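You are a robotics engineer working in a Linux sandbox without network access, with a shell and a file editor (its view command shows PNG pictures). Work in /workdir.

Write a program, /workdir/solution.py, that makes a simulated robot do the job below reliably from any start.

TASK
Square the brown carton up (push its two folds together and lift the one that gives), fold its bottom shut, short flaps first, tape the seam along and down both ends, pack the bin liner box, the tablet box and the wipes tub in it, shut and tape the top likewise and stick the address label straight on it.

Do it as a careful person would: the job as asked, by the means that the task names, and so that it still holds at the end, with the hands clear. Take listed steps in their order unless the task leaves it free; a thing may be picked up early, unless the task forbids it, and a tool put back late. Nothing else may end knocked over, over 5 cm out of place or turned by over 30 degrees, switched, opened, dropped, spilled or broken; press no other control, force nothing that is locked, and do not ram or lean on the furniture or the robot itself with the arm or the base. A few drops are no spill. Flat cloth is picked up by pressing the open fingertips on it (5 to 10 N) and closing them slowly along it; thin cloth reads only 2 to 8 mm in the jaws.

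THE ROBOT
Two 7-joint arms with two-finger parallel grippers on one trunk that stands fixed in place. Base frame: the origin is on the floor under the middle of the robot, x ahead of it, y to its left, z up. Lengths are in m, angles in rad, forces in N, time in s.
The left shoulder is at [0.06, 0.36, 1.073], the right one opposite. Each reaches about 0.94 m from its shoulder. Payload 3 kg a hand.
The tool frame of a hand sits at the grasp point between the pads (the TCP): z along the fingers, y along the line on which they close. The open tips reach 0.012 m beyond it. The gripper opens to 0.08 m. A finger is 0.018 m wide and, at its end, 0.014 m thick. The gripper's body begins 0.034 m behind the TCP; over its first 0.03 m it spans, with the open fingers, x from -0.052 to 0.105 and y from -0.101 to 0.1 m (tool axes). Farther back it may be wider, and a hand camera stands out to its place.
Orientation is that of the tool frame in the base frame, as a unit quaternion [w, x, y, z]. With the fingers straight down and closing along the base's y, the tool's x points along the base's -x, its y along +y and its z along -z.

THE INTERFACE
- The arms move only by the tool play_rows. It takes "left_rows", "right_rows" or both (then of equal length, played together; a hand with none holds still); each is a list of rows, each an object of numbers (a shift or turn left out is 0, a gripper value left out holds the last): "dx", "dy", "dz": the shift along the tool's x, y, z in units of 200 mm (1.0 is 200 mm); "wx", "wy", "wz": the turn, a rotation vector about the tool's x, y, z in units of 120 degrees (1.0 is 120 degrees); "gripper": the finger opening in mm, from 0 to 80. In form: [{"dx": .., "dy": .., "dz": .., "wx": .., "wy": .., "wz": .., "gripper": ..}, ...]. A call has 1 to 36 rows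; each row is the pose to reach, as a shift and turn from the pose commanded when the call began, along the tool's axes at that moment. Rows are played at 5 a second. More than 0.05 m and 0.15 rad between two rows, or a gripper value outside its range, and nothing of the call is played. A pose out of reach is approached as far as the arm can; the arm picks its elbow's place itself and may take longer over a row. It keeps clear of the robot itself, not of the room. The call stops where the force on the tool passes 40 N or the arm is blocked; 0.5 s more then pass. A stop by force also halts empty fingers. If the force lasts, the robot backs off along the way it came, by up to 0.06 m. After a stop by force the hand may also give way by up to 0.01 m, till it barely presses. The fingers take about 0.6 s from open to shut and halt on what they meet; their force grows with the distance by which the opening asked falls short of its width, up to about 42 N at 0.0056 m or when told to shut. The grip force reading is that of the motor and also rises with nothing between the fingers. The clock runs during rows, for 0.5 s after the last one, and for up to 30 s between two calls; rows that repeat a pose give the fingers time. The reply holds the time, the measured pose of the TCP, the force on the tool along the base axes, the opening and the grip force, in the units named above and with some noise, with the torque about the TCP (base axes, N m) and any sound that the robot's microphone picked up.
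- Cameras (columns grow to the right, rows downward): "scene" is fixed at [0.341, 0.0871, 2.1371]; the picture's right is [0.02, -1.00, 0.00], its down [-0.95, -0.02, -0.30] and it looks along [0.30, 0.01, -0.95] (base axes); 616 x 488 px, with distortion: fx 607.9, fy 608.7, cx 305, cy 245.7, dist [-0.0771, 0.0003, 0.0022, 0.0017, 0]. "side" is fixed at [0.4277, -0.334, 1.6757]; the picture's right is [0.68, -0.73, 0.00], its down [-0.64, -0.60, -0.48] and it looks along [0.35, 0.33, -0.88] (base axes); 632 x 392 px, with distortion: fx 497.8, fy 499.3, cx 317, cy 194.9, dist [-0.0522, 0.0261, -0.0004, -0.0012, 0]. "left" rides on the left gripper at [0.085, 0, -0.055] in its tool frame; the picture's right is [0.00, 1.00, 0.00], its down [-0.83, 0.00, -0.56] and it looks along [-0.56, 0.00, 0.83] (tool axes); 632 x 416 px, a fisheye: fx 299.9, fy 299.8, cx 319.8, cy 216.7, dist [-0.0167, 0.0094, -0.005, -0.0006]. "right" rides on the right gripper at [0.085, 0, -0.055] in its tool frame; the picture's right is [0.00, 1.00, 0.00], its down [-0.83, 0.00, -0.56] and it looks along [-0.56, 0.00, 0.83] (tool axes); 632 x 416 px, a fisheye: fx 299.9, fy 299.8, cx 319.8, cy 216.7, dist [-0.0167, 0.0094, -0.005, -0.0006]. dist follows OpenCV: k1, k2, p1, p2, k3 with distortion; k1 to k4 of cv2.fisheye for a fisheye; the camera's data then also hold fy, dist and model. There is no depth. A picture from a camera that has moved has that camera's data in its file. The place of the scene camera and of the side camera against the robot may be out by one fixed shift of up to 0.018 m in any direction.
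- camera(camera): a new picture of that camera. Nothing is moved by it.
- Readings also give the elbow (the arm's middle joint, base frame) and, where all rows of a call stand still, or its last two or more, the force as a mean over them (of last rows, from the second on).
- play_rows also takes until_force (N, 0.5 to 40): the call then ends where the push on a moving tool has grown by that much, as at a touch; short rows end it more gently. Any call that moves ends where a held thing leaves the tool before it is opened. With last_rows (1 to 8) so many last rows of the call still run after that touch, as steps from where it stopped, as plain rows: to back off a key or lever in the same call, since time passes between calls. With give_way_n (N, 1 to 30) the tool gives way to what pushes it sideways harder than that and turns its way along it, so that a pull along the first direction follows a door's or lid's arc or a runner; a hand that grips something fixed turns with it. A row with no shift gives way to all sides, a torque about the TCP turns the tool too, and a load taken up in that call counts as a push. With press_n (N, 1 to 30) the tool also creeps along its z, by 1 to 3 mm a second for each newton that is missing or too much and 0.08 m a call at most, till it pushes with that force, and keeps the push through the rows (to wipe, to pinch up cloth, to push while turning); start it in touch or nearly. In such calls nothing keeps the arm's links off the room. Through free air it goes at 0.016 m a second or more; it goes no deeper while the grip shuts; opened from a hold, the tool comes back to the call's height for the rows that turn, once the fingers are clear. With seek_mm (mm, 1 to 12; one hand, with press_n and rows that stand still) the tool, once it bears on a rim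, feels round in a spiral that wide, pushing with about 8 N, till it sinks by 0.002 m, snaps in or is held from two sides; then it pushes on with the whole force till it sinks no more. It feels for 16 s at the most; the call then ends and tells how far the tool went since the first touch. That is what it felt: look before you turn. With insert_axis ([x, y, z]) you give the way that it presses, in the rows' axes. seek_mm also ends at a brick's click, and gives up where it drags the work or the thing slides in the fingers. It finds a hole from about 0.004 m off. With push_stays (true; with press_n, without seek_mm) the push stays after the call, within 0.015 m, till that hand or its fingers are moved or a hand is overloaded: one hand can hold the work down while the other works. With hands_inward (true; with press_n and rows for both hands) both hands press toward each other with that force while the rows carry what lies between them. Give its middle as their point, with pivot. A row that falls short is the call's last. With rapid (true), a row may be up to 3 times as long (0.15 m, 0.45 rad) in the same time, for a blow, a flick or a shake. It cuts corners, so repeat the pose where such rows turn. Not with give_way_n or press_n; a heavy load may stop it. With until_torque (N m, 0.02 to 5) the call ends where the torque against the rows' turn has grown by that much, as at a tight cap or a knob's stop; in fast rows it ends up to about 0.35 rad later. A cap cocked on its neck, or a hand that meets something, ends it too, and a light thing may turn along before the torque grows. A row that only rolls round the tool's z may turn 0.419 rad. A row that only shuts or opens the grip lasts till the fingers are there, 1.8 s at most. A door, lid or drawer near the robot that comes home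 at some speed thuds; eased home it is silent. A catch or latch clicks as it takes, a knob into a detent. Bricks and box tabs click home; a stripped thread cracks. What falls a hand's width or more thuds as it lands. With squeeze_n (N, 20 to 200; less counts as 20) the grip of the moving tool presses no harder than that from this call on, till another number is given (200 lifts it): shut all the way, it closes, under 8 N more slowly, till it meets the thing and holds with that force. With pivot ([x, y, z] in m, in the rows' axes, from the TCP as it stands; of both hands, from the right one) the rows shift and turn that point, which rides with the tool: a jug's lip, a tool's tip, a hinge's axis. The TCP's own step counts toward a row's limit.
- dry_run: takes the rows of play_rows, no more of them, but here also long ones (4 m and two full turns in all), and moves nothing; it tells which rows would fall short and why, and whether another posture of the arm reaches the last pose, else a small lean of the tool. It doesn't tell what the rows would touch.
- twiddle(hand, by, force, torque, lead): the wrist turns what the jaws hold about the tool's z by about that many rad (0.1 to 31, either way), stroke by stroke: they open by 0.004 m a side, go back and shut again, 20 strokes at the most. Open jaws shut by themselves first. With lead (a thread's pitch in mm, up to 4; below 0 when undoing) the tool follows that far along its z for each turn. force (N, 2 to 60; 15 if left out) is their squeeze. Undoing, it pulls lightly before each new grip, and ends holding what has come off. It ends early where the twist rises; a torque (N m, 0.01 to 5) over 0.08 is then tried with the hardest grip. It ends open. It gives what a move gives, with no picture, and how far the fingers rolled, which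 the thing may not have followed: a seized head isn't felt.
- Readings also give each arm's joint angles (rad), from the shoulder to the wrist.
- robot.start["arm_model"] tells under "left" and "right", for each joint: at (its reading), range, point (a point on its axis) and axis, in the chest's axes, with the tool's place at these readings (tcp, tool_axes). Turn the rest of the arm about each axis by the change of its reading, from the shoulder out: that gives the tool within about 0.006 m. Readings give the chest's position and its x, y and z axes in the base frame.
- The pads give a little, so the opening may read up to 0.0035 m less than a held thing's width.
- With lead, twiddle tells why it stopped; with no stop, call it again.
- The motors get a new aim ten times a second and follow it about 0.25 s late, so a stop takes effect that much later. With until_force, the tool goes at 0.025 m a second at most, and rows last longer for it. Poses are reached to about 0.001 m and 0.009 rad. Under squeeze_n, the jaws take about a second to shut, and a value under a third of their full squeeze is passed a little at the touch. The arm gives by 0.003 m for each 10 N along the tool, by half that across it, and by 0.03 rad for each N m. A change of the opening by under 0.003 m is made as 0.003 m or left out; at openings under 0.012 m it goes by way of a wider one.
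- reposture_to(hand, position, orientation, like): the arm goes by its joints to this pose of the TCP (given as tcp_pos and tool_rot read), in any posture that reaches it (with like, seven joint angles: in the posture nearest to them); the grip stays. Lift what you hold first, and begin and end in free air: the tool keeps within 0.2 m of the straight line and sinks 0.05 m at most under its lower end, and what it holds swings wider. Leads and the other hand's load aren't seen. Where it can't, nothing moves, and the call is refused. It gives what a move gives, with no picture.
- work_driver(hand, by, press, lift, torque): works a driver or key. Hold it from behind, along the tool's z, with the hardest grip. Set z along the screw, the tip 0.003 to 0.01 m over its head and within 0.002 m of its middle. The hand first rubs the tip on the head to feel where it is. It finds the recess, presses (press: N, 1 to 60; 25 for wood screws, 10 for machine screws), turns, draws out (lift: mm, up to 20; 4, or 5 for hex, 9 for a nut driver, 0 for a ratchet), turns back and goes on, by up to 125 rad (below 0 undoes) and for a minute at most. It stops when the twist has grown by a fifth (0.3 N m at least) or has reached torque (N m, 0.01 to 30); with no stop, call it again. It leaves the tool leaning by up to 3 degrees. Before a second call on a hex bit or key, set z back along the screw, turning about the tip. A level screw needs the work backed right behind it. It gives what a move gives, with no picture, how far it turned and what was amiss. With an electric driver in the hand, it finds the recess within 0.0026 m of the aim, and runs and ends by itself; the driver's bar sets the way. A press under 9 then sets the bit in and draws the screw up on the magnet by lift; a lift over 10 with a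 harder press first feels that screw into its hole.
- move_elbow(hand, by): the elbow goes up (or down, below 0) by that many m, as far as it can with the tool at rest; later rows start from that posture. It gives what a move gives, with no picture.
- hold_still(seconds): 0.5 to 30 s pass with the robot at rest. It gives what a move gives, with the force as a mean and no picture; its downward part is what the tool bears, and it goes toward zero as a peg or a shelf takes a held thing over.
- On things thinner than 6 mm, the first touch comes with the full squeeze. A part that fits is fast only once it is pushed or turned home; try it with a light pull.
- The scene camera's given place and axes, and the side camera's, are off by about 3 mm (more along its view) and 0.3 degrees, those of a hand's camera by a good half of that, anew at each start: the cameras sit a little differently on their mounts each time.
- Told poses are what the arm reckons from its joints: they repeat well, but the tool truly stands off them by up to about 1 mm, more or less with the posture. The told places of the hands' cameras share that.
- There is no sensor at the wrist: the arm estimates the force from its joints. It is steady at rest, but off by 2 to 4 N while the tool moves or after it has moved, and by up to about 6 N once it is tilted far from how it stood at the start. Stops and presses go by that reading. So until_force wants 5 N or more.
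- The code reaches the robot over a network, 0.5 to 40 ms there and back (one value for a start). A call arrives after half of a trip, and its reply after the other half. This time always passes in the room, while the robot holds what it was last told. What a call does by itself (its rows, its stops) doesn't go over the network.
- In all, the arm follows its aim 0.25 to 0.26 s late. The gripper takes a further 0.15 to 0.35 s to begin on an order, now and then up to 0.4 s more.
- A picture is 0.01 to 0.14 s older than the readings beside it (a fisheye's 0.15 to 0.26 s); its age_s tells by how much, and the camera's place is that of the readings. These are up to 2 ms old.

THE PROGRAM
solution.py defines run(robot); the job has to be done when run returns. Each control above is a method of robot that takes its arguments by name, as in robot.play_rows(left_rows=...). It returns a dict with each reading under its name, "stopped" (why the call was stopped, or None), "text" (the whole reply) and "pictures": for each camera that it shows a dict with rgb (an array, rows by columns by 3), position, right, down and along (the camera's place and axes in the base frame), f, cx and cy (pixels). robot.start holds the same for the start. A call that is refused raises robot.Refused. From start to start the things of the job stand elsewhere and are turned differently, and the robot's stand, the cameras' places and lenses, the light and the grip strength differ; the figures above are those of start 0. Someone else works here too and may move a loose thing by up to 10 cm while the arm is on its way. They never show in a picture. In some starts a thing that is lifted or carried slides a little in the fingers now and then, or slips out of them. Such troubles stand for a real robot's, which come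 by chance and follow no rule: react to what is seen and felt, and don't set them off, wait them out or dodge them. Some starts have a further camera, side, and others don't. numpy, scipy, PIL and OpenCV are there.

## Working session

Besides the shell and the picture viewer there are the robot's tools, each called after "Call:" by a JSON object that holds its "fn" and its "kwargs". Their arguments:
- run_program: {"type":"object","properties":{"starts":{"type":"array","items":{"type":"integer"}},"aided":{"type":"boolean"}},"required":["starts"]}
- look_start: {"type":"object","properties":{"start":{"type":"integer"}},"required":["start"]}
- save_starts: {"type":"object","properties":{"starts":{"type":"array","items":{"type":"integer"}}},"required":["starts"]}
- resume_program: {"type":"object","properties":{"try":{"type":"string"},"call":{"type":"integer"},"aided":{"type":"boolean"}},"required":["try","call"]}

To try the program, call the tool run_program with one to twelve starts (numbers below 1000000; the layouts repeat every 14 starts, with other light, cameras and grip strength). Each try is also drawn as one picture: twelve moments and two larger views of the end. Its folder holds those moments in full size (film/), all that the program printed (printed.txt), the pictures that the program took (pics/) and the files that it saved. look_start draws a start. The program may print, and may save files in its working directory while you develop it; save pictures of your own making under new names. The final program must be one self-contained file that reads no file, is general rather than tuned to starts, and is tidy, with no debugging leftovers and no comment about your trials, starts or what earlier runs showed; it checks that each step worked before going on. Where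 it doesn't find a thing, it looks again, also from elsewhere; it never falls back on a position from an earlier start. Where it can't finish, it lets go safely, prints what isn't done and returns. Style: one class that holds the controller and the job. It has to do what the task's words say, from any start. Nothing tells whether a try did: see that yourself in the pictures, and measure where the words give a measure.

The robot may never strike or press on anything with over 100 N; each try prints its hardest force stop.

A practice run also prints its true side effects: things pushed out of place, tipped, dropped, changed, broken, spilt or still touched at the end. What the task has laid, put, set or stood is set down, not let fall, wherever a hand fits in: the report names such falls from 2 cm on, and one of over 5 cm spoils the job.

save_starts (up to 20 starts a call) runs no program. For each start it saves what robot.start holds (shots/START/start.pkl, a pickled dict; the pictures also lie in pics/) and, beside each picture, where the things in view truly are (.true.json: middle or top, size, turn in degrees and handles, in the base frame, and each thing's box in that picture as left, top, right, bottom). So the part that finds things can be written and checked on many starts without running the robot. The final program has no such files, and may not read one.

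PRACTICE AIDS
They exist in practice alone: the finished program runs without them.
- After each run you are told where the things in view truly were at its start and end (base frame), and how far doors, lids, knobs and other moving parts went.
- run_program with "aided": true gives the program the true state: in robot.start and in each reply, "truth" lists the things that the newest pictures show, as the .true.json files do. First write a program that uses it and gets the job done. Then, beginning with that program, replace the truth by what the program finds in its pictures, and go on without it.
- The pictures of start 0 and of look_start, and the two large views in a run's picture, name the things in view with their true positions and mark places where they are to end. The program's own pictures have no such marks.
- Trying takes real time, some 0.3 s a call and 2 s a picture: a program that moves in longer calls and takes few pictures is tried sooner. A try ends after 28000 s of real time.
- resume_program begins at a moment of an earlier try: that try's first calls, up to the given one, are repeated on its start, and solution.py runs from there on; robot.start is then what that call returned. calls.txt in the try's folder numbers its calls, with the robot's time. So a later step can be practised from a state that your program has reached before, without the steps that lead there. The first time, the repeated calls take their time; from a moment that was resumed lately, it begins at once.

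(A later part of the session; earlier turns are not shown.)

Call:
{"fn": "run_program", "kwargs": {"starts": [71,72,73,74,75,76,77,78], "aided": true}}

```text
start 71: the program ran to its end; ended at 974 s after 405 calls; force stops 0; side effects: none; picture: runs/079_start71/film.png
truly, at the start (base frame, m): brown carton middle [0.74, 0.025, 0.752], turned -90.0 degrees; bin liner box middle [0.655, 0.329, 0.772], turned 119.0 degrees; brown carton inside top [0.695, 0.025, 0.828], turned -90.0 degrees; tablet box middle [0.798, 0.194, 0.775], turned -126.0 degrees; wipes tub middle [0.719, 0.227, 0.785], turned 177.0 degrees; address label middle [0.875, 0.31, 0.825], turned -90.0 degrees; brown carton back bottom flap middle [0.651, -0.125, 0.761], turned to 0.0 degrees (shut 90.0, open 0.0); brown carton front bottom flap middle [0.651, 0.025, 0.752], turned to 0.0 degrees (shut 90.0, open 0.0); brown carton left bottom flap middle [0.655, 0.06, 0.758], turned to 0.0 degrees (shut 90.0, open 0.0); brown carton right bottom flap middle [0.655, -0.16, 0.754], turned to -0.0 degrees (shut 90.0, open 0.0)
truly, at the end (base frame, m): brown carton middle [0.663, -0.171, 0.802], turned -179.0 degrees; bin liner box middle [0.598, -0.109, 0.78], turned -89.0 degrees; brown carton inside top [0.661, -0.095, 0.758], turned -179.0 degrees; tablet box middle [0.673, -0.123, 0.778], turned 92.0 degrees; wipes tub middle [0.659, -0.051, 0.789], turned -92.0 degrees; address label middle [0.658, -0.058, 0.855], turned -88.0 degrees; brown carton back top flap middle [0.659, -0.056, 0.853], turned to 90.0 degrees (shut 90.0, open 0.0); brown carton front top flap middle [0.662, -0.133, 0.853], turned to 90.0 degrees (shut 90.0, open 0.0); brown carton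 back wall middle [0.658, -0.018, 0.802], turned to 90.5 degrees (shut 90.0, open 0.0); brown carton left top flap middle [0.734, -0.093, 0.849], turned to 89.7 degrees (shut 90.0, open 0.0); brown carton right top flap middle [0.587, -0.096, 0.849], turned to 89.7 degrees (shut 90.0, open 0.0); red tape gun middle [0.751, -0.383, 0.779], turned 10.0 degrees; brown carton left wall middle [0.772, -0.092, 0.802], turned to 89.5 degrees (shut 90.0, open 0.0); brown carton right wall middle [0.549, -0.097, 0.802], turned to 89.5 degrees (shut 90.0, open 0.0); brown carton back bottom flap middle [0.659, -0.056, 0.752], turned to 90.0 degrees (shut 90.0, open 0.0); brown carton front bottom flap middle [0.662, -0.133, 0.752], turned to 90.0 degrees (shut 90.0, open 0.0)
truly, parts that move: brown carton back bottom flap turns from 90 (shut) to 0 (open) degrees: 0 at the start, -73.9 to 90.3 on the way, 90 at the end; brown carton front bottom flap turns from 90 (shut) to 0 (open) degrees: 0 at the start, -74.4 to 90.3 on the way, 90 at the end; brown carton left bottom flap turns from 90 (shut) to 0 (open) degrees: 0 at the start, -0.9 to 107.2 on the way, 89.7 at the end; brown carton right bottom flap turns from 90 (shut) to 0 (open) degrees: -0 at the start, -0 to 107.5 on the way, 89.7 at the end; brown carton left wall turns from 90 (shut) to 0 (open) degrees: 2 at the start, 2 to 134.3 on the way, 89.5 at the end; brown carton back wall turns from 90 (shut) to 0 (open) degrees: 178 at the start, 45.7 to 178 on the way, 90.5 at the end; brown carton left top flap turns from 90 (shut) to 0 (open) degrees: 0 at the start, 0 to 106.6 on the way, 89.7 at the end; brown carton back top flap turns from 90 (shut) to 0 (open) degrees: 0 at the start, -73.6 to 90.3 on the way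, 90 at the end
trouble in taping the bottom : the tape gun has twisted in the jaws
The carton is packed, taped and labelled.

start 72: the program ran to its end; ended at 1035 s after 435 calls; force stops 0; side effects: none; picture: runs/079_start72/film.png
truly, at the start (base frame, m): brown carton middle [0.668, -0.035, 0.752], turned -60.0 degrees; bin liner box middle [0.729, 0.339, 0.772], turned 157.0 degrees; brown carton inside top [0.629, -0.057, 0.828], turned -60.0 degrees; tablet box middle [0.764, 0.22, 0.775], turned -75.0 degrees; wipes tub middle [0.843, 0.211, 0.785], turned 99.0 degrees; address label middle [0.853, 0.32, 0.825], turned -87.0 degrees; brown carton left bottom flap middle [0.577, -0.046, 0.758], turned to 0.0 degrees (shut 90.0, open 0.0); brown carton front bottom flap middle [0.591, -0.079, 0.752], turned to 0.0 degrees (shut 90.0, open 0.0); brown carton back bottom flap middle [0.665, -0.209, 0.761], turned to 0.0 degrees (shut 90.0, open 0.0); brown carton left wall middle [0.65, -0.004, 0.758], turned to 2.0 degrees (shut 90.0, open 0.0); brown carton back wall middle [0.743, -0.165, 0.761], turned to 178.0 degrees (shut 90.0, open 0.0); brown carton left top flap middle [0.724, 0.038, 0.758], turned to 0.0 degrees (shut 90.0, open 0.0); brown carton front top flap middle [0.745, 0.01, 0.752], turned to 0.0 degrees (shut 90.0, open 0.0); label feeder middle [0.878, 0.322, 0.787], turned -87.0 degrees
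truly, at the end (base frame, m): brown carton middle [0.668, -0.146, 0.802], turned -178.0 degrees; bin liner box middle [0.6, -0.083, 0.78], turned 93.0 degrees; brown carton inside top [0.665, -0.07, 0.758], turned -178.0 degrees; tablet box middle [0.675, -0.097, 0.778], turned 92.0 degrees; wipes tub middle [0.66, -0.025, 0.789], turned -168.0 degrees; address label middle [0.654, -0.032, 0.855], turned -87.0 degrees; brown carton back top flap middle [0.66, -0.031, 0.853], turned to 90.2 degrees (shut 90.0, open 0.0); brown carton front top flap middle [0.666, -0.108, 0.853], turned to 90.2 degrees (shut 90.0, open 0.0); brown carton back wall middle [0.659, 0.007, 0.802], turned to 91.1 degrees (shut 90.0, open 0.0); brown carton right top flap middle [0.59, -0.072, 0.849], turned to 89.9 degrees (shut 90.0, open 0.0); brown carton left top flap middle [0.737, -0.067, 0.849], turned to 89.9 degrees (shut 90.0, open 0.0); brown carton right wall middle [0.551, -0.074, 0.802], turned to 88.9 degrees (shut 90.0, open 0.0); brown carton left wall middle [0.775, -0.065, 0.802], turned to 88.9 degrees (shut 90.0, open 0.0); brown carton back bottom flap middle [0.66, -0.031, 0.752], turned to 90.0 degrees (shut 90.0, open 0.0); brown carton front bottom flap middle [0.666, -0.108, 0.752], turned to 90.0 degrees (shut 90.0, open 0.0); brown carton left bottom flap middle [0.737, -0.067, 0.755], turned to 89.7 degrees (shut 90.0, open 0.0)
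truly, parts that move: brown carton left bottom flap turns from 90 (shut) to 0 (open) degrees: 0 at the start, 0 to 107.4 on the way, 89.7 at the end; brown carton front bottom flap turns from 90 (shut) to 0 (open) degrees: 0 at the start, -75.1 to 90.3 on the way, 90 at the end; brown carton back bottom flap turns from 90 (shut) to 0 (open) degrees: 0 at the start, -74.2 to 90.3 on the way, 90 at the end; brown carton left wall turns from 90 (shut) to 0 (open) degrees: 2 at the start, 2 to 134.2 on the way, 88.9 at the end; brown carton back wall turns from 90 (shut) to 0 (open) degrees: 178 at the start, 45.8 to 178 on the way, 91.1 at the end; brown carton left top flap turns from 90 (shut) to 0 (open) degrees: 0 at the start, 0 to 108 on the way, 89.9 at the end; brown carton front top flap turns from 90 (shut) to 0 (open) degrees: 0 at the start, -74.2 to 90.3 on the way, 90.2 at the end; brown carton back top flap turns from 90 (shut) to 0 (open) degrees: 0 at the start, -74.3 to 90.3 on the way, 90.2 at the end
trouble in taping the top : the tape gun is caught at the far edge
The carton is packed, taped and labelled.

start 73: the program ran to its end; ended at 911 s after 374 calls; force stops 0; side effects: none; picture: runs/079_start73/film.png
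truly, at the start (base frame, m): brown carton middle [0.652, -0.002, 0.752], turned 74.0 degrees; bin liner box middle [0.676, 0.429, 0.772], turned -156.0 degrees; brown carton inside top [0.695, -0.014, 0.828], turned 74.0 degrees; tablet box middle [0.818, 0.35, 0.775], turned 46.0 degrees; wipes tub middle [0.628, 0.339, 0.785], turned -97.0 degrees; address label middle [0.928, 0.32, 0.825], turned -101.0 degrees; brown carton left wall middle [0.642, -0.036, 0.758], turned to 2.0 degrees (shut 90.0, open 0.0); brown carton left bottom flap middle [0.724, -0.059, 0.758], turned to 0.0 degrees (shut 90.0, open 0.0); brown carton left top flap middle [0.561, -0.012, 0.758], turned to 0.0 degrees (shut 90.0, open 0.0); brown carton front bottom flap middle [0.737, -0.027, 0.752], turned to 0.0 degrees (shut 90.0, open 0.0); brown carton front top flap middle [0.567, 0.022, 0.752], turned to 0.0 degrees (shut 90.0, open 0.0); brown carton back top flap middle [0.608, 0.167, 0.761], turned to 0.0 degrees (shut 90.0, open 0.0); brown carton back wall middle [0.693, 0.142, 0.761], turned to 178.0 degrees (shut 90.0, open 0.0); red tape gun middle [0.815, -0.422, 0.779], turned 33.0 degrees; brown carton back bottom flap middle [0.779, 0.118, 0.761], turned to 0.0 degrees (shut 90.0, open 0.0); leaflet middle [1.006, -0.011, 0.883], turned -103.0 degrees
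truly, at the end (base frame, m): brown carton middle [0.659, 0.023, 0.802], turned 2.0 degrees; bin liner box middle [0.601, -0.068, 0.78], turned -88.0 degrees; brown carton inside top [0.662, -0.053, 0.758], turned 2.0 degrees; tablet box middle [0.674, -0.08, 0.778], turned -88.0 degrees; wipes tub middle [0.661, -0.012, 0.789], turned -5.0 degrees; address label middle [0.654, -0.016, 0.855], turned -88.0 degrees; brown carton back top flap middle [0.665, -0.092, 0.853], turned to 90.0 degrees (shut 90.0, open 0.0); brown carton front top flap middle [0.661, -0.015, 0.853], turned to 90.2 degrees (shut 90.0, open 0.0); brown carton back wall middle [0.667, -0.13, 0.802], turned to 90.7 degrees (shut 90.0, open 0.0); brown carton left top flap middle [0.59, -0.056, 0.849], turned to 89.9 degrees (shut 90.0, open 0.0); brown carton right top flap middle [0.737, -0.051, 0.849], turned to 89.9 degrees (shut 90.0, open 0.0); brown carton left wall middle [0.551, -0.058, 0.802], turned to 89.3 degrees (shut 90.0, open 0.0); brown carton right wall middle [0.775, -0.049, 0.802], turned to 89.3 degrees (shut 90.0, open 0.0); brown carton front bottom flap middle [0.661, -0.015, 0.752], turned to 90.0 degrees (shut 90.0, open 0.0); brown carton back bottom flap middle [0.665, -0.092, 0.752], turned to 90.0 degrees (shut 90.0, open 0.0); brown carton left bottom flap middle [0.59, -0.056, 0.755], turned to 89.7 degrees (shut 90.0, open 0.0)
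truly, parts that move: brown carton left wall turns from 90 (shut) to 0 (open) degrees: 2 at the start, 2 to 134.7 on the way, 89.3 at the end; brown carton left bottom flap turns from 90 (shut) to 0 (open) degrees: 0 at the start, 0 to 107.1 on the way, 89.7 at the end; brown carton left top flap turns from 90 (shut) to 0 (open) degrees: 0 at the start, -0.5 to 107.4 on the way, 89.9 at the end; brown carton front bottom flap turns from 90 (shut) to 0 (open) degrees: 0 at the start, -74.7 to 90.3 on the way, 90 at the end; brown carton front top flap turns from 90 (shut) to 0 (open) degrees: 0 at the start, -74.2 to 90.3 on the way, 90.2 at the end; brown carton back top flap turns from 90 (shut) to 0 (open) degrees: 0 at the start, -75.2 to 90.3 on the way, 90 at the end; brown carton back wall turns from 90 (shut) to 0 (open) degrees: 178 at the start, 45.3 to 178 on the way, 90.7 at the end; brown carton back bottom flap turns from 90 (shut) to 0 (open) degrees: 0 at the start, -74.9 to 90.3 on the way, 90 at the end
The carton is packed, taped and labelled.

start 74: the program ran to its end; ended at 923 s after 386 calls; force stops 0; side effects: none; picture: runs/079_start74/film.png
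truly, at the start (base frame, m): brown carton middle [0.739, 0.019, 0.752], turned -110.0 degrees; bin liner box middle [0.675, 0.335, 0.772], turned 75.0 degrees; brown carton inside top [0.697, 0.035, 0.828], turned -110.0 degrees; tablet box middle [0.761, 0.21, 0.775], turned -21.0 degrees; wipes tub middle [0.634, 0.221, 0.785], turned -86.0 degrees; address label middle [0.88, 0.338, 0.825], turned -78.0 degrees; brown carton back bottom flap middle [0.604, -0.091, 0.761], turned to 0.0 degrees (shut 90.0, open 0.0); brown carton back wall middle [0.687, -0.122, 0.761], turned to 178.0 degrees (shut 90.0, open 0.0); brown carton right bottom flap middle [0.595, -0.125, 0.754], turned to -0.0 degrees (shut 90.0, open 0.0); brown carton right wall middle [0.675, -0.155, 0.754], turned to 2.0 degrees (shut 90.0, open 0.0); brown carton back top flap middle [0.771, -0.152, 0.761], turned to 0.0 degrees (shut 90.0, open 0.0); brown carton right top flap middle [0.755, -0.184, 0.754], turned to -0.0 degrees (shut 90.0, open 0.0); brown carton front bottom flap middle [0.655, 0.05, 0.752], turned to 0.0 degrees (shut 90.0, open 0.0); brown carton left bottom flap middle [0.671, 0.081, 0.758], turned to 0.0 degrees (shut 90.0, open 0.0); brown carton left wall middle [0.751, 0.052, 0.758], turned to 2.0 degrees (shut 90.0, open 0.0); brown carton front top flap middle [0.822, -0.011, 0.752], turned to 0.0 degrees (shut 90.0, open 0.0)
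truly, at the end (base frame, m): brown carton middle [0.661, -0.122, 0.802], turned -179.0 degrees; bin liner box middle [0.595, -0.06, 0.78], turned 91.0 degrees; brown carton inside top [0.659, -0.045, 0.758], turned -179.0 degrees; tablet box middle [0.673, -0.072, 0.778], turned -88.0 degrees; wipes tub middle [0.656, -0.005, 0.789], turned 6.0 degrees; address label middle [0.652, -0.007, 0.855], turned -89.0 degrees; brown carton back top flap middle [0.658, -0.006, 0.853], turned to 90.2 degrees (shut 90.0, open 0.0); brown carton front top flap middle [0.66, -0.084, 0.853], turned to 90.2 degrees (shut 90.0, open 0.0); brown carton back wall middle [0.657, 0.032, 0.802], turned to 90.1 degrees (shut 90.0, open 0.0); brown carton right top flap middle [0.586, -0.047, 0.849], turned to 89.9 degrees (shut 90.0, open 0.0); brown carton left top flap middle [0.733, -0.043, 0.849], turned to 89.9 degrees (shut 90.0, open 0.0); brown carton right wall middle [0.547, -0.047, 0.802], turned to 89.9 degrees (shut 90.0, open 0.0); brown carton left wall middle [0.771, -0.042, 0.802], turned to 89.9 degrees (shut 90.0, open 0.0); brown carton back bottom flap middle [0.658, -0.006, 0.752], turned to 90.0 degrees (shut 90.0, open 0.0); brown carton front bottom flap middle [0.66, -0.084, 0.752], turned to 90.0 degrees (shut 90.0, open 0.0); red tape gun middle [0.756, -0.345, 0.779], turned -6.0 degrees
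truly, parts that move: brown carton back bottom flap turns from 90 (shut) to 0 (open) degrees: 0 at the start, -74.1 to 90.3 on the way, 90 at the end; brown carton back wall turns from 90 (shut) to 0 (open) degrees: 178 at the start, 45.5 to 178 on the way, 90.1 at the end; brown carton right bottom flap turns from 90 (shut) to 0 (open) degrees: -0 at the start, -0 to 106.8 on the way, 89.7 at the end; brown carton right wall turns from 90 (shut) to 0 (open) degrees: 2 at the start, 2 to 134.5 on the way, 89.9 at the end; brown carton back top flap turns from 90 (shut) to 0 (open) degrees: 0 at the start, -74.1 to 90.3 on the way, 90.2 at the end; brown carton right top flap turns from 90 (shut) to 0 (open) degrees: -0 at the start, -0 to 107.3 on the way, 89.9 at the end; brown carton front bottom flap turns from 90 (shut) to 0 (open) degrees: 0 at the start, -74.5 to 90.3 on the way, 90 at the end; brown carton left bottom flap turns from 90 (shut) to 0 (open) degrees: 0 at the start, 0 to 107.7 on the way, 89.7 at the end
The carton is packed, taped and labelled.

start 75: the program ran to its end; ended at 1061 s after 443 calls; force stops 0; side effects: none; picture: runs/079_start75/film.png
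truly, at the start (base frame, m): brown carton middle [0.705, 0.005, 0.752], turned -93.0 degrees; bin liner box middle [0.695, 0.293, 0.772], turned 153.0 degrees; brown carton inside top [0.661, 0.008, 0.828], turned -93.0 degrees; tablet box middle [0.928, 0.144, 0.775], turned 61.0 degrees; wipes tub middle [0.607, 0.204, 0.785], turned -92.0 degrees; address label middle [0.857, 0.331, 0.825], turned -60.0 degrees; brown carton back bottom flap middle [0.608, -0.14, 0.761], turned to 0.0 degrees (shut 90.0, open 0.0); brown carton right bottom flap middle [0.61, -0.175, 0.754], turned to -0.0 degrees (shut 90.0, open 0.0); brown carton back wall middle [0.697, -0.145, 0.761], turned to 178.0 degrees (shut 90.0, open 0.0); brown carton right wall middle [0.695, -0.18, 0.754], turned to 2.0 degrees (shut 90.0, open 0.0); brown carton back top flap middle [0.786, -0.15, 0.761], turned to 0.0 degrees (shut 90.0, open 0.0); brown carton right top flap middle [0.78, -0.184, 0.754], turned to -0.0 degrees (shut 90.0, open 0.0); brown carton front bottom flap middle [0.617, 0.01, 0.752], turned to 0.0 degrees (shut 90.0, open 0.0); brown carton left bottom flap middle [0.623, 0.045, 0.758], turned to 0.0 degrees (shut 90.0, open 0.0); brown carton left wall middle [0.707, 0.04, 0.758], turned to 2.0 degrees (shut 90.0, open 0.0); red tape gun middle [0.758, -0.416, 0.779], turned 24.0 degrees
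truly, at the end (base frame, m): brown carton middle [0.665, -0.133, 0.802], turned -178.0 degrees; bin liner box middle [0.601, -0.071, 0.78], turned 92.0 degrees; brown carton inside top [0.663, -0.056, 0.758], turned -178.0 degrees; tablet box middle [0.674, -0.087, 0.778], turned 92.0 degrees; wipes tub middle [0.66, -0.017, 0.789], turned -1.0 degrees; address label middle [0.653, -0.019, 0.855], turned -88.0 degrees; brown carton back top flap middle [0.661, -0.017, 0.853], turned to 90.2 degrees (shut 90.0, open 0.0); brown carton front top flap middle [0.664, -0.095, 0.853], turned to 90.2 degrees (shut 90.0, open 0.0); brown carton back wall middle [0.66, 0.021, 0.802], turned to 90.2 degrees (shut 90.0, open 0.0); brown carton right top flap middle [0.589, -0.058, 0.849], turned to 89.9 degrees (shut 90.0, open 0.0); brown carton left top flap middle [0.736, -0.054, 0.849], turned to 89.9 degrees (shut 90.0, open 0.0); brown carton right wall middle [0.551, -0.059, 0.802], turned to 89.8 degrees (shut 90.0, open 0.0); brown carton left wall middle [0.774, -0.053, 0.802], turned to 89.8 degrees (shut 90.0, open 0.0); brown carton front bottom flap middle [0.664, -0.095, 0.752], turned to 90.0 degrees (shut 90.0, open 0.0); brown carton back bottom flap middle [0.661, -0.017, 0.752], turned to 90.0 degrees (shut 90.0, open 0.0); red tape gun middle [0.759, -0.412, 0.779], turned 26.0 degrees
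truly, parts that move: brown carton back bottom flap turns from 90 (shut) to 0 (open) degrees: 0 at the start, -74.3 to 90.3 on the way, 90 at the end; brown carton right bottom flap turns from 90 (shut) to 0 (open) degrees: -0 at the start, -0 to 108.4 on the way, 89.7 at the end; brown carton back wall turns from 90 (shut) to 0 (open) degrees: 178 at the start, 45.2 to 178 on the way, 90.2 at the end; brown carton right wall turns from 90 (shut) to 0 (open) degrees: 2 at the start, 2 to 134.8 on the way, 89.8 at the end; brown carton back top flap turns from 90 (shut) to 0 (open) degrees: 0 at the start, -74.4 to 90.3 on the way, 90.2 at the end; brown carton right top flap turns from 90 (shut) to 0 (open) degrees: -0 at the start, -0.4 to 108 on the way, 89.9 at the end; brown carton front bottom flap turns from 90 (shut) to 0 (open) degrees: 0 at the start, -75.1 to 90.3 on the way, 90 at the end; brown carton left bottom flap turns from 90 (shut) to 0 (open) degrees: 0 at the start, 0 to 108.1 on the way, 89.7 at the end
trouble in taping the bottom : the arm was stopped: stopped in row 14 (right hand): the held thing left the tool; the commanded pose is now t
trouble in packing the goods : the arm was stopped: stopped in row 5 (left hand): the held thing left the tool; the commanded pose is now the
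The carton is packed, taped and labelled.

start 76: the program ran to its end; ended at 882 s after 358 calls; force stops 0; side effects: none; picture: runs/079_start76/film.png
truly, at the start (base frame, m): brown carton middle [0.646, 0.101, 0.752], turned -79.0 degrees; bin liner box middle [0.702, 0.341, 0.772], turned 162.0 degrees; brown carton inside top [0.603, 0.092, 0.828], turned -79.0 degrees; tablet box middle [0.812, 0.156, 0.775], turned -143.0 degrees; wipes tub middle [0.591, 0.268, 0.785], turned -71.0 degrees; address label middle [0.831, 0.295, 0.825], turned -81.0 degrees; brown carton back bottom flap middle [0.587, -0.063, 0.761], turned to 0.0 degrees (shut 90.0, open 0.0); brown carton right bottom flap middle [0.597, -0.097, 0.754], turned to -0.0 degrees (shut 90.0, open 0.0); brown carton back wall middle [0.674, -0.047, 0.761], turned to 178.0 degrees (shut 90.0, open 0.0); brown carton right wall middle [0.681, -0.081, 0.754], turned to 2.0 degrees (shut 90.0, open 0.0); brown carton front bottom flap middle [0.559, 0.084, 0.752], turned to 0.0 degrees (shut 90.0, open 0.0); brown carton left bottom flap middle [0.556, 0.119, 0.758], turned to 0.0 degrees (shut 90.0, open 0.0); brown carton back top flap middle [0.762, -0.03, 0.761], turned to 0.0 degrees (shut 90.0, open 0.0); brown carton right top flap middle [0.764, -0.065, 0.754], turned to -0.0 degrees (shut 90.0, open 0.0); brown carton left wall middle [0.64, 0.135, 0.758], turned to 2.0 degrees (shut 90.0, open 0.0); brown carton front top flap middle [0.734, 0.117, 0.752], turned to 0.0 degrees (shut 90.0, open 0.0)
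truly, at the end (base frame, m): brown carton middle [0.662, -0.175, 0.802], turned -179.0 degrees; bin liner box middle [0.598, -0.109, 0.78], turned 91.0 degrees; brown carton inside top [0.661, -0.098, 0.758], turned -179.0 degrees; tablet box middle [0.673, -0.123, 0.778], turned 91.0 degrees; wipes tub middle [0.657, -0.056, 0.789], turned 20.0 degrees; address label middle [0.655, -0.062, 0.855], turned -89.0 degrees; brown carton back top flap middle [0.66, -0.059, 0.853], turned to 90.2 degrees (shut 90.0, open 0.0); brown carton front top flap middle [0.662, -0.136, 0.853], turned to 90.2 degrees (shut 90.0, open 0.0); brown carton back wall middle [0.659, -0.021, 0.802], turned to 90.3 degrees (shut 90.0, open 0.0); brown carton left top flap middle [0.735, -0.097, 0.849], turned to 89.9 degrees (shut 90.0, open 0.0); brown carton right top flap middle [0.587, -0.099, 0.849], turned to 89.9 degrees (shut 90.0, open 0.0); brown carton left wall middle [0.773, -0.096, 0.802], turned to 89.7 degrees (shut 90.0, open 0.0); brown carton back bottom flap middle [0.66, -0.059, 0.752], turned to 90.0 degrees (shut 90.0, open 0.0); brown carton right wall middle [0.549, -0.099, 0.802], turned to 89.7 degrees (shut 90.0, open 0.0); brown carton front bottom flap middle [0.662, -0.136, 0.752], turned to 90.0 degrees (shut 90.0, open 0.0); brown carton left bottom flap middle [0.735, -0.097, 0.755], turned to 89.7 degrees (shut 90.0, open 0.0)
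truly, parts that move: brown carton back bottom flap turns from 90 (shut) to 0 (open) degrees: 0 at the start, -74.6 to 90.3 on the way, 90 at the end; brown carton right bottom flap turns from 90 (shut) to 0 (open) degrees: -0 at the start, -0 to 107.7 on the way, 89.7 at the end; brown carton back wall turns from 90 (shut) to 0 (open) degrees: 178 at the start, 45.4 to 178 on the way, 90.3 at the end; brown carton right wall turns from 90 (shut) to 0 (open) degrees: 2 at the start, 2 to 134.6 on the way, 89.7 at the end; brown carton front bottom flap turns from 90 (shut) to 0 (open) degrees: 0 at the start, -75.4 to 90.3 on the way, 90 at the end; brown carton left bottom flap turns from 90 (shut) to 0 (open) degrees: 0 at the start, 0 to 107 on the way, 89.7 at the end; brown carton back top flap turns from 90 (shut) to 0 (open) degrees: 0 at the start, -74.5 to 90.3 on the way, 90.2 at the end; brown carton right top flap turns from 90 (shut) to 0 (open) degrees: -0 at the start, -0 to 106.7 on the way, 89.9 at the end
The carton is packed, taped and labelled.

start 77: the program ran to its end; ended at 974 s after 407 calls; force stops 0; side effects: none; picture: runs/079_start77/film.png
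truly, at the start (base frame, m): brown carton middle [0.722, 0.032, 0.752], turned -96.0 degrees; bin liner box middle [0.742, 0.263, 0.772], turned -175.0 degrees; brown carton inside top [0.678, 0.037, 0.828], turned -96.0 degrees; tablet box middle [0.892, 0.251, 0.775], turned 127.0 degrees; wipes tub middle [0.637, 0.224, 0.785], turned 139.0 degrees; address label middle [0.775, 0.393, 0.825], turned -63.0 degrees; brown carton back bottom flap middle [0.617, -0.107, 0.761], turned to 0.0 degrees (shut 90.0, open 0.0); brown carton back wall middle [0.706, -0.117, 0.761], turned to 178.0 degrees (shut 90.0, open 0.0); brown carton back top flap middle [0.794, -0.127, 0.761], turned to 0.0 degrees (shut 90.0, open 0.0); brown carton front bottom flap middle [0.634, 0.042, 0.752], turned to 0.0 degrees (shut 90.0, open 0.0); brown carton left bottom flap middle [0.641, 0.076, 0.758], turned to 0.0 degrees (shut 90.0, open 0.0); brown carton left wall middle [0.726, 0.067, 0.758], turned to 2.0 degrees (shut 90.0, open 0.0)
truly, at the end (base frame, m): brown carton middle [0.665, -0.135, 0.802], turned -179.0 degrees; bin liner box middle [0.599, -0.072, 0.78], turned 91.0 degrees; tablet box middle [0.675, -0.087, 0.778], turned 91.0 degrees; wipes tub middle [0.664, -0.017, 0.789], turned -131.0 degrees; address label middle [0.655, -0.021, 0.855], turned -89.0 degrees; brown carton back top flap middle [0.661, -0.019, 0.853], turned to 90.2 degrees (shut 90.0, open 0.0); brown carton front top flap middle [0.664, -0.097, 0.853], turned to 90.2 degrees (shut 90.0, open 0.0); brown carton back wall middle [0.66, 0.019, 0.802], turned to 90.6 degrees (shut 90.0, open 0.0); brown carton right top flap middle [0.589, -0.059, 0.849], turned to 89.9 degrees (shut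 90.0, open 0.0); brown carton left top flap middle [0.736, -0.057, 0.849], turned to 89.9 degrees (shut 90.0, open 0.0); brown carton right wall middle [0.551, -0.06, 0.802], turned to 89.4 degrees (shut 90.0, open 0.0); brown carton left wall middle [0.774, -0.055, 0.802], turned to 89.4 degrees (shut 90.0, open 0.0); brown carton back bottom flap middle [0.661, -0.019, 0.752], turned to 90.0 degrees (shut 90.0, open 0.0); brown carton front bottom flap middle [0.664, -0.097, 0.752], turned to 90.0 degrees (shut 90.0, open 0.0); brown carton left bottom flap middle [0.736, -0.057, 0.755], turned to 89.7 degrees (shut 90.0, open 0.0); red tape gun middle [0.809, -0.395, 0.779], turned 23.0 degrees
truly, parts that move: brown carton back bottom flap turns from 90 (shut) to 0 (open) degrees: 0 at the start, -73.9 to 90.3 on the way, 90 at the end; brown carton back wall turns from 90 (shut) to 0 (open) degrees: 178 at the start, 45.3 to 178 on the way, 90.6 at the end; brown carton back top flap turns from 90 (shut) to 0 (open) degrees: 0 at the start, -74.5 to 90.3 on the way, 90.2 at the end; brown carton front bottom flap turns from 90 (shut) to 0 (open) degrees: 0 at the start, -75.7 to 90.3 on the way, 90 at the end; brown carton left bottom flap turns from 90 (shut) to 0 (open) degrees: 0 at the start, 0 to 107.8 on the way, 89.7 at the end; brown carton left wall turns from 90 (shut) to 0 (open) degrees: 2 at the start, 2 to 134.7 on the way, 89.4 at the end; brown carton left top flap turns from 90 (shut) to 0 (open) degrees: 0 at the start, 0 to 107.3 on the way, 89.9 at the end; brown carton front top flap turns from 90 (shut) to 0 (open) degrees: 0 at the start, -73.8 to 90.3 on the way, 90.2 at the end
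trouble in packing the goods : the arm was stopped: stopped in row 5 (left hand): the held thing left the tool; the commanded pose is now the
The carton is packed, taped and labelled.

start 78: the program ran to its end; ended at 900 s after 366 calls; force stops 0; side effects: none; picture: runs/079_start78/film.png
truly, at the start (base frame, m): brown carton middle [0.653, 0.035, 0.752], turned -91.0 degrees; bin liner box middle [0.627, 0.339, 0.772], turned -10.0 degrees; brown carton inside top [0.608, 0.035, 0.828], turned -91.0 degrees; tablet box middle [0.71, 0.445, 0.775], turned -8.0 degrees; wipes tub middle [0.618, 0.255, 0.785], turned -163.0 degrees; address label middle [0.791, 0.294, 0.825], turned -88.0 degrees; brown carton back bottom flap middle [0.562, -0.114, 0.761], turned to 0.0 degrees (shut 90.0, open 0.0); brown carton front bottom flap middle [0.564, 0.036, 0.752], turned to 0.0 degrees (shut 90.0, open 0.0); brown carton left bottom flap middle [0.568, 0.071, 0.758], turned to 0.0 degrees (shut 90.0, open 0.0); brown carton back wall middle [0.65, -0.115, 0.761], turned to 178.0 degrees (shut 90.0, open 0.0); brown carton left wall middle [0.653, 0.07, 0.758], turned to 2.0 degrees (shut 90.0, open 0.0); brown carton back top flap middle [0.739, -0.116, 0.761], turned to 0.0 degrees (shut 90.0, open 0.0); brown carton front top flap middle [0.741, 0.033, 0.752], turned to 0.0 degrees (shut 90.0, open 0.0); brown carton left top flap middle [0.738, 0.069, 0.758], turned to 0.0 degrees (shut 90.0, open 0.0)
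truly, at the end (base frame, m): brown carton middle [0.662, -0.122, 0.802], turned -179.0 degrees; bin liner box middle [0.597, -0.058, 0.78], turned -90.0 degrees; brown carton inside top [0.661, -0.045, 0.758], turned -179.0 degrees; tablet box middle [0.671, -0.072, 0.778], turned -90.0 degrees; wipes tub middle [0.66, -0.005, 0.789], turned -134.0 degrees; address label middle [0.652, -0.008, 0.855], turned -89.0 degrees; brown carton back top flap middle [0.658, -0.006, 0.853], turned to 90.2 degrees (shut 90.0, open 0.0); brown carton front top flap middle [0.662, -0.084, 0.853], turned to 90.2 degrees (shut 90.0, open 0.0); brown carton back wall middle [0.658, 0.032, 0.802], turned to 91.1 degrees (shut 90.0, open 0.0); brown carton right top flap middle [0.586, -0.045, 0.849], turned to 89.9 degrees (shut 90.0, open 0.0); brown carton left top flap middle [0.734, -0.045, 0.849], turned to 89.9 degrees (shut 90.0, open 0.0); brown carton back bottom flap middle [0.658, -0.006, 0.752], turned to 90.0 degrees (shut 90.0, open 0.0); brown carton left wall middle [0.772, -0.044, 0.802], turned to 88.9 degrees (shut 90.0, open 0.0); brown carton right wall middle [0.548, -0.046, 0.802], turned to 88.9 degrees (shut 90.0, open 0.0); brown carton front bottom flap middle [0.662, -0.084, 0.752], turned to 90.0 degrees (shut 90.0, open 0.0); brown carton left bottom flap middle [0.734, -0.045, 0.755], turned to 89.7 degrees (shut 90.0, open 0.0)
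truly, parts that move: brown carton back bottom flap turns from 90 (shut) to 0 (open) degrees: 0 at the start, -75.2 to 90.3 on the way, 90 at the end; brown carton front bottom flap turns from 90 (shut) to 0 (open) degrees: 0 at the start, -75 to 90.3 on the way, 90 at the end; brown carton left bottom flap turns from 90 (shut) to 0 (open) degrees: 0 at the start, 0 to 106.5 on the way, 89.7 at the end; brown carton back wall turns from 90 (shut) to 0 (open) degrees: 178 at the start, 45.9 to 178 on the way, 91.1 at the end; brown carton left wall turns from 90 (shut) to 0 (open) degrees: 2 at the start, 2 to 134.1 on the way, 88.9 at the end; brown carton back top flap turns from 90 (shut) to 0 (open) degrees: 0 at the start, -74.9 to 90.3 on the way, 90.2 at the end; brown carton front top flap turns from 90 (shut) to 0 (open) degrees: 0 at the start, -74 to 90.3 on the way, 90.2 at the end; brown carton left top flap turns from 90 (shut) to 0 (open) degrees: 0 at the start, 0 to 108.5 on the way, 89.9 at the end
The carton is packed, taped and labelled.
```

```bash
cd /workdir/dev; grep -h -E "LABEL|TAPED" ../runs/079_start7[1-8]/log.txt | cut -c1-150 | head -60
```

```text
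   TAPED True [0.30 0.59 0.65 0.33]
   TAPED True [0.41 0.71 0.72 0.41]
   TAPED True [0.33 0.46 0.42 0.32]
   TAPED True [0.30 0.58 0.64 0.34]
   TAPED True [0.42 0.72 0.73 0.42]
   TAPED True [0.32 0.49 0.45 0.31]
   LABEL sc 0.00 {'name': 'address label', 'centre': [0.875, 0.31, 0.825], 'size': [0.076, 0.114, 0.0], 'yaw': -90.0, 'tilt': 0, 'foot_top_z': [0.824,
   LABEL sc 1.00 {'name': 'address label', 'centre': [0.658, -0.058, 0.855], 'size': [0.076, 0.114, 0.0], 'yaw': -88.0, 'tilt': 0, 'foot_top_z': [0.85
   LABEL at [0.2 37.8 0.0] -0.5
   LABEL sc 1.00 {'name': 'address label', 'centre': [0.658, -0.058, 0.855], 'size': [0.076, 0.114, 0.0], 'yaw': -88.0, 'tilt': 0, 'foot_top_z': [0.85
   LABEL at [0.1 37.8 0.0] -0.3
   LABEL sc 1.00 {'name': 'address label', 'centre': [0.658, -0.058, 0.855], 'size': [0.076, 0.114, 0.0], 'yaw': -88.0, 'tilt': 0, 'foot_top_z': [0.85
   LABEL at [-0.1 38.0 0.0] -0.2
   TAPED True [0.29 0.60 0.64 0.33]
   TAPED True [0.38 0.70 0.72 0.40]
   TAPED True [0.33 0.43 0.39 0.30]
   TAPED True [0.29 0.56 0.62 0.34]
   TAPED True [0.40 0.71 0.72 0.41]
   TAPED True [0.31 0.44 0.41 0.29]
   LABEL sc 0.00 {'name': 'address label', 'centre': [0.853, 0.32, 0.825], 'size': [0.076, 0.114, 0.0], 'yaw': -87.0, 'tilt': 0, 'foot_top_z': [0.824,
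   LABEL sc 1.00 {'name': 'address label', 'centre': [0.654, -0.032, 0.855], 'size': [0.076, 0.114, 0.0], 'yaw': -87.0, 'tilt': 0, 'foot_top_z': [0.85
   LABEL at [-5.7 38.1 0.0] -0.2
   LABEL sc 1.00 {'name': 'address label', 'centre': [0.654, -0.032, 0.855], 'size': [0.076, 0.114, 0.0], 'yaw': -87.0, 'tilt': 0, 'foot_top_z': [0.85
   LABEL at [-5.6 38.3 0.0] 0.1
   LABEL sc 1.00 {'name': 'address label', 'centre': [0.654, -0.032, 0.855], 'size': [0.076, 0.114, 0.0], 'yaw': -87.0, 'tilt': 0, 'foot_top_z': [0.85
   LABEL at [-5.7 38.3 0.0] -0.1
   TAPED True [0.28 0.58 0.62 0.33]
   TAPED True [0.40 0.72 0.74 0.42]
   TAPED True [0.29 0.41 0.38 0.29]
   TAPED True [0.28 0.55 0.61 0.33]
   TAPED True [0.41 0.73 0.75 0.44]
   TAPED True [0.29 0.44 0.43 0.30]
   LABEL sc 0.00 {'name': 'address label', 'centre': [0.928, 0.32, 0.825], 'size': [0.076, 0.114, 0.0], 'yaw': -101.0, 'tilt': 0, 'foot_top_z': [0.824
   LABEL sc 1.00 {'name': 'address label', 'centre': [0.654, -0.016, 0.855], 'size': [0.076, 0.114, 0.0], 'yaw': -87.0, 'tilt': 0, 'foot_top_z': [0.85
   LABEL at [-6.5 38.3 0.0] 0.2
   LABEL sc 1.00 {'name': 'address label', 'centre': [0.654, -0.016, 0.855], 'size': [0.076, 0.114, 0.0], 'yaw': -87.0, 'tilt': 0, 'foot_top_z': [0.85
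   LABEL at [-6.5 38.4 0.0] -0.1
   LABEL sc 1.00 {'name': 'address label', 'centre': [0.654, -0.016, 0.855], 'size': [0.076, 0.114, 0.0], 'yaw': -88.0, 'tilt': 0, 'foot_top_z': [0.85
   LABEL at [-6.5 38.2 0.0] -0.1
   TAPED True [0.31 0.59 0.66 0.35]
   TAPED True [0.40 0.71 0.73 0.40]
   TAPED True [0.32 0.43 0.39 0.30]
   TAPED True [0.31 0.56 0.63 0.36]
   TAPED True [0.41 0.72 0.74 0.42]
   TAPED True [0.31 0.46 0.44 0.30]
   LABEL sc 0.00 {'name': 'address label', 'centre': [0.88, 0.338, 0.825], 'size': [0.076, 0.114, 0.0], 'yaw': -78.0, 'tilt': 0, 'foot_top_z': [0.824,
   LABEL sc 1.00 {'name': 'address label', 'centre': [0.651, -0.007, 0.855], 'size': [0.076, 0.114, 0.0], 'yaw': -89.0, 'tilt': 0, 'foot_top_z': [0.85
   LABEL at [-5.3 38.0 0.0] -0.3
   LABEL sc 1.00 {'name': 'address label', 'centre': [0.651, -0.007, 0.855], 'size': [0.076, 0.114, 0.0], 'yaw': -89.0, 'tilt': 0, 'foot_top_z': [0.85
   LABEL at [-5.4 38.2 0.0] -0.3
   LABEL sc 1.00 {'name': 'address label', 'centre': [0.652, -0.007, 0.855], 'size': [0.076, 0.114, 0.0], 'yaw': -89.0, 'tilt': 0, 'foot_top_z': [0.85
   LABEL at [-5.3 38.1 0.0] -0.4
   TAPED True [0.30 0.60 0.63 0.32]
   TAPED True [0.39 0.68 0.69 0.39]
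   TAPED True [0.32 0.42 0.39 0.30]
   TAPED True [0.28 0.57 0.62 0.33]
   TAPED True [0.40 0.69 0.71 0.41]
   TAPED True [0.30 0.45 0.43 0.29]
   LABEL sc 0.00 {'name': 'address label', 'centre': [0.857, 0.331, 0.825], 'size': [0.076, 0.114, 0.0], 'yaw': -60.0, 'tilt': 0, 'foot_top_z': [0.824
   LABEL sc 1.00 {'name': 'address label', 'centre': [0.652, -0.019, 0.855], 'size': [0.076, 0.114, 0.0], 'yaw': -88.0, 'tilt': 0, 'foot_top_z': [0.85
```

```bash
cd /workdir/dev; cat p/c_goods.py p/g_label.py
```

```text
    # The goods

    def obstacles(self, but):
        boxes = [box for name, place in self.places.items() if name != but for box in footprints(name, place)]
        if self.top < TABLE + 0.05:
            return boxes + [(spot(self.carton), self.carton[2], (LENGTH + WIDTH) / 2, HALF_TUBE, 0.012)]
        return boxes + [(spot(self.carton), self.carton[2], HALF_LENGTH, 0.135, self.top + FLAP - TABLE)]

    def merit(self, name, place, grip):
        """How well the left hand can take a thing at that place with that grip; below zero if it can't."""
        pose = grasp_pose(place, grip)
        reach = max(stretch(LEFT, shifted(pose, UP * rise)) for rise in (0, 0.2))
        if reach > 0.717:
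            return -1.0
        width = grip_width(place, grip)
        points = hand_points(pose, min(width + 0.024, 0.08))
        space = min(room(points, self.obstacles(name)), points[:, 2].min() - TABLE, 0.015) - 0.004
        doubt = 30 * max(reach - 0.685, 0) + abs(grip[2]) / 8 + abs(grip[1]) / 100 + 30 * abs(grip[3]) + 8 * (width > 0.07)
        return space / (1 + doubt)

    def packing_grips(self, name, place):
        twists = [] if is_tipped(name, place) else range(0, 360, 30 if name == TUB else 180)
        return [(twist, PACKING[name][1], 0, 0, 0.007) for twist in twists]

    def moving_grips(self, name, place):
        if is_tipped(name, place):
            grips = itertools.product(range(0, 360, 90 if name == LINER else 180), range(40, 76, 5), [0], [place[3] / 2 - 0.016], [0.02])
            return [grip for grip in grips if hand_points(grasp_pose(*righted(place, grip)), 0.07)[:, 2].min() > TABLE + 0.01]
        twists = range(0, 360, {TUB: 30, TABLET: 90, LINER: 180}[name])
        shifts = (0, -0.02, 0.02) if name == LINER else (0,)
        return list(itertools.product(twists, (0, 15, 30, 40, 50), (0, -12, 12), shifts, (0.005, -0.002)))

    def best_grip(self, name, place, grips):
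        """The best of the grips that this function lists, and its merit."""
        return max([(None, 0.0)] + [(grip, self.merit(name, place, grip)) for grip in grips(name, place)], key=lambda result: result[1])

    def pick(self, name, grips):
        """Take a thing with the best of these grips and lift it. Gives that grip, or None if none is free."""
        for _ in tries(f"the {name} can't be picked up", 6):
            place = self.places[name]
            grip, _ = self.best_grip(name, place, grips)
            if grip is None:
                return None
            picture, = self.pictures_from({LEFT: shifted(grasp_pose(place, grip), UP * 0.07)})
            if not self.spot_thing(name, picture):
                self.survey(LEFT, [name])
                continue
            seen, width = self.places[name], grip_width(place, grip)
            seen[2] = place[2] + wrap(seen[2] - place[2], 180) * (name != TUB or is_tipped(name, seen))
            if np.linalg.norm((seen - place) * (1, 1, 0.001, 2, 2, 2)) > 0.012:
                continue
            self.play({LEFT: [shifted(grasp_pose(seen, grip), UP * 0.045)] * 4}, {LEFT: width + 0.024})
            self.lifted.add(name)
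            blocked = self.play({LEFT: [grasp_pose(seen, grip)]}, step=0.01, until_force=9)
            if not blocked and abs(self.jaws(LEFT, 0, squeeze_n=25) - width) < 0.01:
                self.put_down = lambda: self.set_down(name, seen, grip)
                self.play({LEFT: [shifted(self.aim[LEFT], UP * rise) for rise in (0.005, 0.015, 0.03, 0.12)]})
                return grip
            self.jaws(LEFT, width + 0.024)
            self.nudge(LEFT, UP * 0.08, step=0.02)

    def free_place(self, name, now, grip):
        """The roomiest place clear of the bench from which the thing can be packed."""
        boxes, best = self.obstacles(name), (0.0, now)
        enough = np.clip(0.8 * self.merit(name, now, grip), 0.001, 0.002)
        outline = lattice(*((-size / 2, size / 2) for size in now[3:5]), (0, 0))
        for x, y, yaw in itertools.product(np.arange(0.6, 0.81, 0.03), np.arange(self.bench + 0.32, 0.45, 0.03), range(0, 360, 30)):
            place = np.r_[x, y, yaw, now[3:]]
            space = min(room(outline @ turn(UP, -yaw) + spot(place), boxes), 0.06) - 0.015
            worth = space / (1 + np.linalg.norm((place - now)[:2]) + abs(wrap(yaw - now[2])) / 500)
            if worth > best[0] and self.merit(name, place, grip) > enough and self.best_grip(name, place, self.packing_grips)[1] > 0.006:
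                best = (worth, place)
        return best[1]

    def set_down(self, name, place, grip):
        pose = grasp_pose(place, grip)
        self.travel({LEFT: shifted(pose, UP * 0.025)})
        self.play({LEFT: [shifted(pose, -UP * 0.003)]}, step=0.004, until_force=6)
        self.release(LEFT, grip_width(place, grip) + 0.024)
        self.nudge(LEFT, UP * 0.08, step=0.02)
        self.places[name] = place

    def move_aside(self, name):
        """Move a thing to a free place, and stand it as it should stand if it has fallen over."""
        grip = self.pick(name, self.moving_grips)
        if grip is None:
            raise RuntimeError(f"there is no room to take the {name}")
        place = self.places[name]
        if is_tipped(name, place):
            place, grip = righted(place, grip)
        self.set_down(name, self.free_place(name, place, grip), grip)

    def packing_pose(self, name, rise, slot=(0, 0)):
        """The pose that has the thing's lowest edge this high over the carton's floor."""
        (left, lean, _), (_, width, height), (near, tilt) = PACKING[name], SIZES[name][0], slot
        edge, tilted = self.near * np.sign(tilt) * width / 2, turn(self.left, tilt)
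        position = self.on(left, near, rise - 0.096) - edge + tilted @ (edge + UP * (height - 0.007))
        return position, tilted @ leaning(self.left, lean, -1)

    def is_packed(self, name):
        """Look into the carton for a thing, lying below the rim."""
        picture, = self.pictures_from({LEFT: self.packing_pose(TABLET, 0.227)})
        mask = paint(picture, "pale") | paint(picture, "yellow") if name == TUB else paint(picture, TONES[name])
        rows, columns = np.nonzero(cv2.erode(np.uint8(mask & picture["free"]), np.ones((15, 15) if name == TUB else (3, 3))))
        seen = (ground(picture, np.column_stack([columns, rows]), self.top) - spot(self.carton)) @ turn(UP, self.carton[2])
        return np.sum((np.abs(seen[:, 0]) < LENGTH / 2) & (np.abs(seen[:, 1]) < WIDTH / 2)) > 150

    def pack(self, name):
        for _ in tries(f"the {name} can't be taken as the carton needs it"):
            grip = self.pick(name, self.packing_grips)
            if grip is not None:
                break
            self.move_aside(name)
        above = self.packing_pose(name, 0.2)
        beside = shifted(above, self.left * 0.22)
        self.settle({LEFT: [lifted(LEFT, self.aim[LEFT], beside[0][2]), beside, above, above, self.packing_pose(name, 0.1)]})
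        for slot in PACKING[name][2]:
            way = [self.packing_pose(name, 0.06, slot * share) for share in np.linspace(0, 1, 6)]
            if not self.play({LEFT: way + [self.packing_pose(name, 0.007, slot)]}, step=0.01, until_force=10):
                self.play({LEFT: [self.packing_pose(name, -0.002, slot)]}, step=0.003, until_force=6)
            rise = self.aim[LEFT][0][2] - self.packing_pose(name, 0, slot)[0][2]
            if rise < 0.037:
                break
            self.play({LEFT: way[::-1]}, step=0.02)
        else:
            raise RuntimeError(f"the {name} doesn't go into the carton")
        self.release(LEFT, self.opening(LEFT) + 0.013)
        way = [self.packing_pose(name, rise + 0.09 - 0.065 * share, slot * share) for share in np.linspace(1, 0, 7)]
        self.play({LEFT: way + [self.packing_pose(name, 0.21)]}, step=0.03)

    def pack_goods(self):
        self.find_standing((-42,), (0,))
        self.travel({RIGHT: (np.array([0.6, -0.42, 1.05]), DOWN)})
        for name in (LINER, TABLET, TUB):
            for _ in tries(f"the {name} isn't in the carton"):
                if name not in self.places or self.is_packed(name):
                    break
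                self.nudge(LEFT, self.left * 0.25)
                self.pack(name)
            self.places.pop(name, None)
        self.nudge(LEFT, self.left * 0.25)

    # The label

    def take_label(self):
        """Pinch the end that stands out over the feeder and peel the label off.

        A label that was taken before and is no longer on the feeder clings to a finger, and is pinched there.
        """
        for _ in tries("the label isn't found"):
            ahead = heading(self.places[LABEL][2])
            picture, = self.pictures_from({LEFT: (spot(self.places[LABEL], 0.96) - ahead * 0.12, leaning(-ahead, 15))})
            if self.spot_thing(LABEL, picture):
                break
            if self.attempt(self.survey, LEFT, [LABEL]) and LABEL in self.lifted:
                self.jaws(LEFT, 0)
                return
        ahead = heading(self.places[LABEL][2])
        tips = spot(self.places[LABEL], TABLE + self.places[LABEL][5]) - ahead * 0.043
        self.travel({LEFT: label_pose(tips - ahead * 0.04, ahead, 40)}, {LEFT: 0.03}, over=0.93)
        self.play({LEFT: [label_pose(tips, ahead, 40)]}, step=0.008)
        self.jaws(LEFT, 0.018)
        self.nudge(LEFT, UP * 0.012, step=0.008)
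        self.jaws(LEFT, 0)
        self.lifted.add(LABEL)
        self.nudge(LEFT, UP * 0.1, step=0.006)

    def stick_label(self):
        """Let the hanging end of the label down on the left flap, lower the rest after it and pin it while letting go."""
        if self.attempt(self.find_label) is None:
            return
        ahead, end = -self.near, self.on(0.037, -0.052, 0.002)
        pin = touching(self.on(0.016, -0.04, CARD / 2), UP, leaning(turn(UP, 60) @ -self.left, 28))
        aside = shifted(pin, UP * 0.04 - self.left * 0.06)
        self.travel({RIGHT: aside}, {RIGHT: 0})
        self.take_label()
        self.travel({LEFT: label_pose(end - ahead * 0.077 + UP * 0.09, ahead, 30)}, over=self.top + 0.13)
        stages = ((0.077, 0.064, 30), (0.086, 0.05, 38), (0.092, 0.038, 48), (0.094, 0.03, 55))
        self.play({LEFT: [label_pose(end - ahead * back + UP * up, ahead, pitch) for back, up, pitch in stages]}, step=0.004, swing=3)
        self.play({RIGHT: [shifted(pin, UP * 0.015 - self.left * 0.015), *(shifted(pin, UP * rise) for rise in (0.005, 0, -0.004, -0.004))]})
        self.jaws(LEFT, 0.014)
        self.nudge(LEFT, UP * 0.02 - ahead * 0.045, step=0.004)
        self.play({RIGHT: [shifted(pin, UP * 0.015), aside]})
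        self.find_label()

    def find_label(self):
        """The place of the label on the carton."""
        def shape(place, _):
            return thing_shape(LABEL, np.r_[place, self.places[LABEL][3:5], self.top + CARD / 2 - TABLE])

        pictures, masks = self.find_standing((90,), (90,)), []
        lid = [block(self.on(0, 0, CARD / 2), self.near * LENGTH, self.left * WIDTH, UP * 0.001)]
        for picture in pictures:
            pixels = np.argwhere(np.ones_like(picture["free"]))[:, ::-1]
            inside = miss(picture, rays(picture, pixels), lid).reshape(picture["free"].shape) < 0
            masks.append(filled(paint(picture, "pale") & inside, 300))
        guess = np.r_[self.on(0.037, 0, 0)[:2], self.carton[2]]
        place, score = match(pictures, masks, shape, [guess], np.array([0.03, 0.03, 20]))
        if score < 0.6:
            raise RuntimeError("the label isn't on the carton")
        return place

    def press_label(self):
        place = self.find_label()
        along = heading(place[2])
        middle, axes = spot(place, self.top), facing(-UP, -along)
        self.travel({LEFT: (middle + along * 0.045 + UP * 0.04, axes), RIGHT: shifted(self.aim[RIGHT], -Y * 0.15)}, {LEFT: 0.03})
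        for ahead in np.linspace(0.045, -0.045, 4):
            self.play({LEFT: [(middle + along * ahead + UP * up, axes) for up in (0.025, 0.016, 0.012, 0.009, 0.009, 0.009)]})
            self.nudge(LEFT, UP * 0.016)
        if abs(self.find_label()[2] - self.carton[2]) > 6:
            raise RuntimeError("the label is askew")
```

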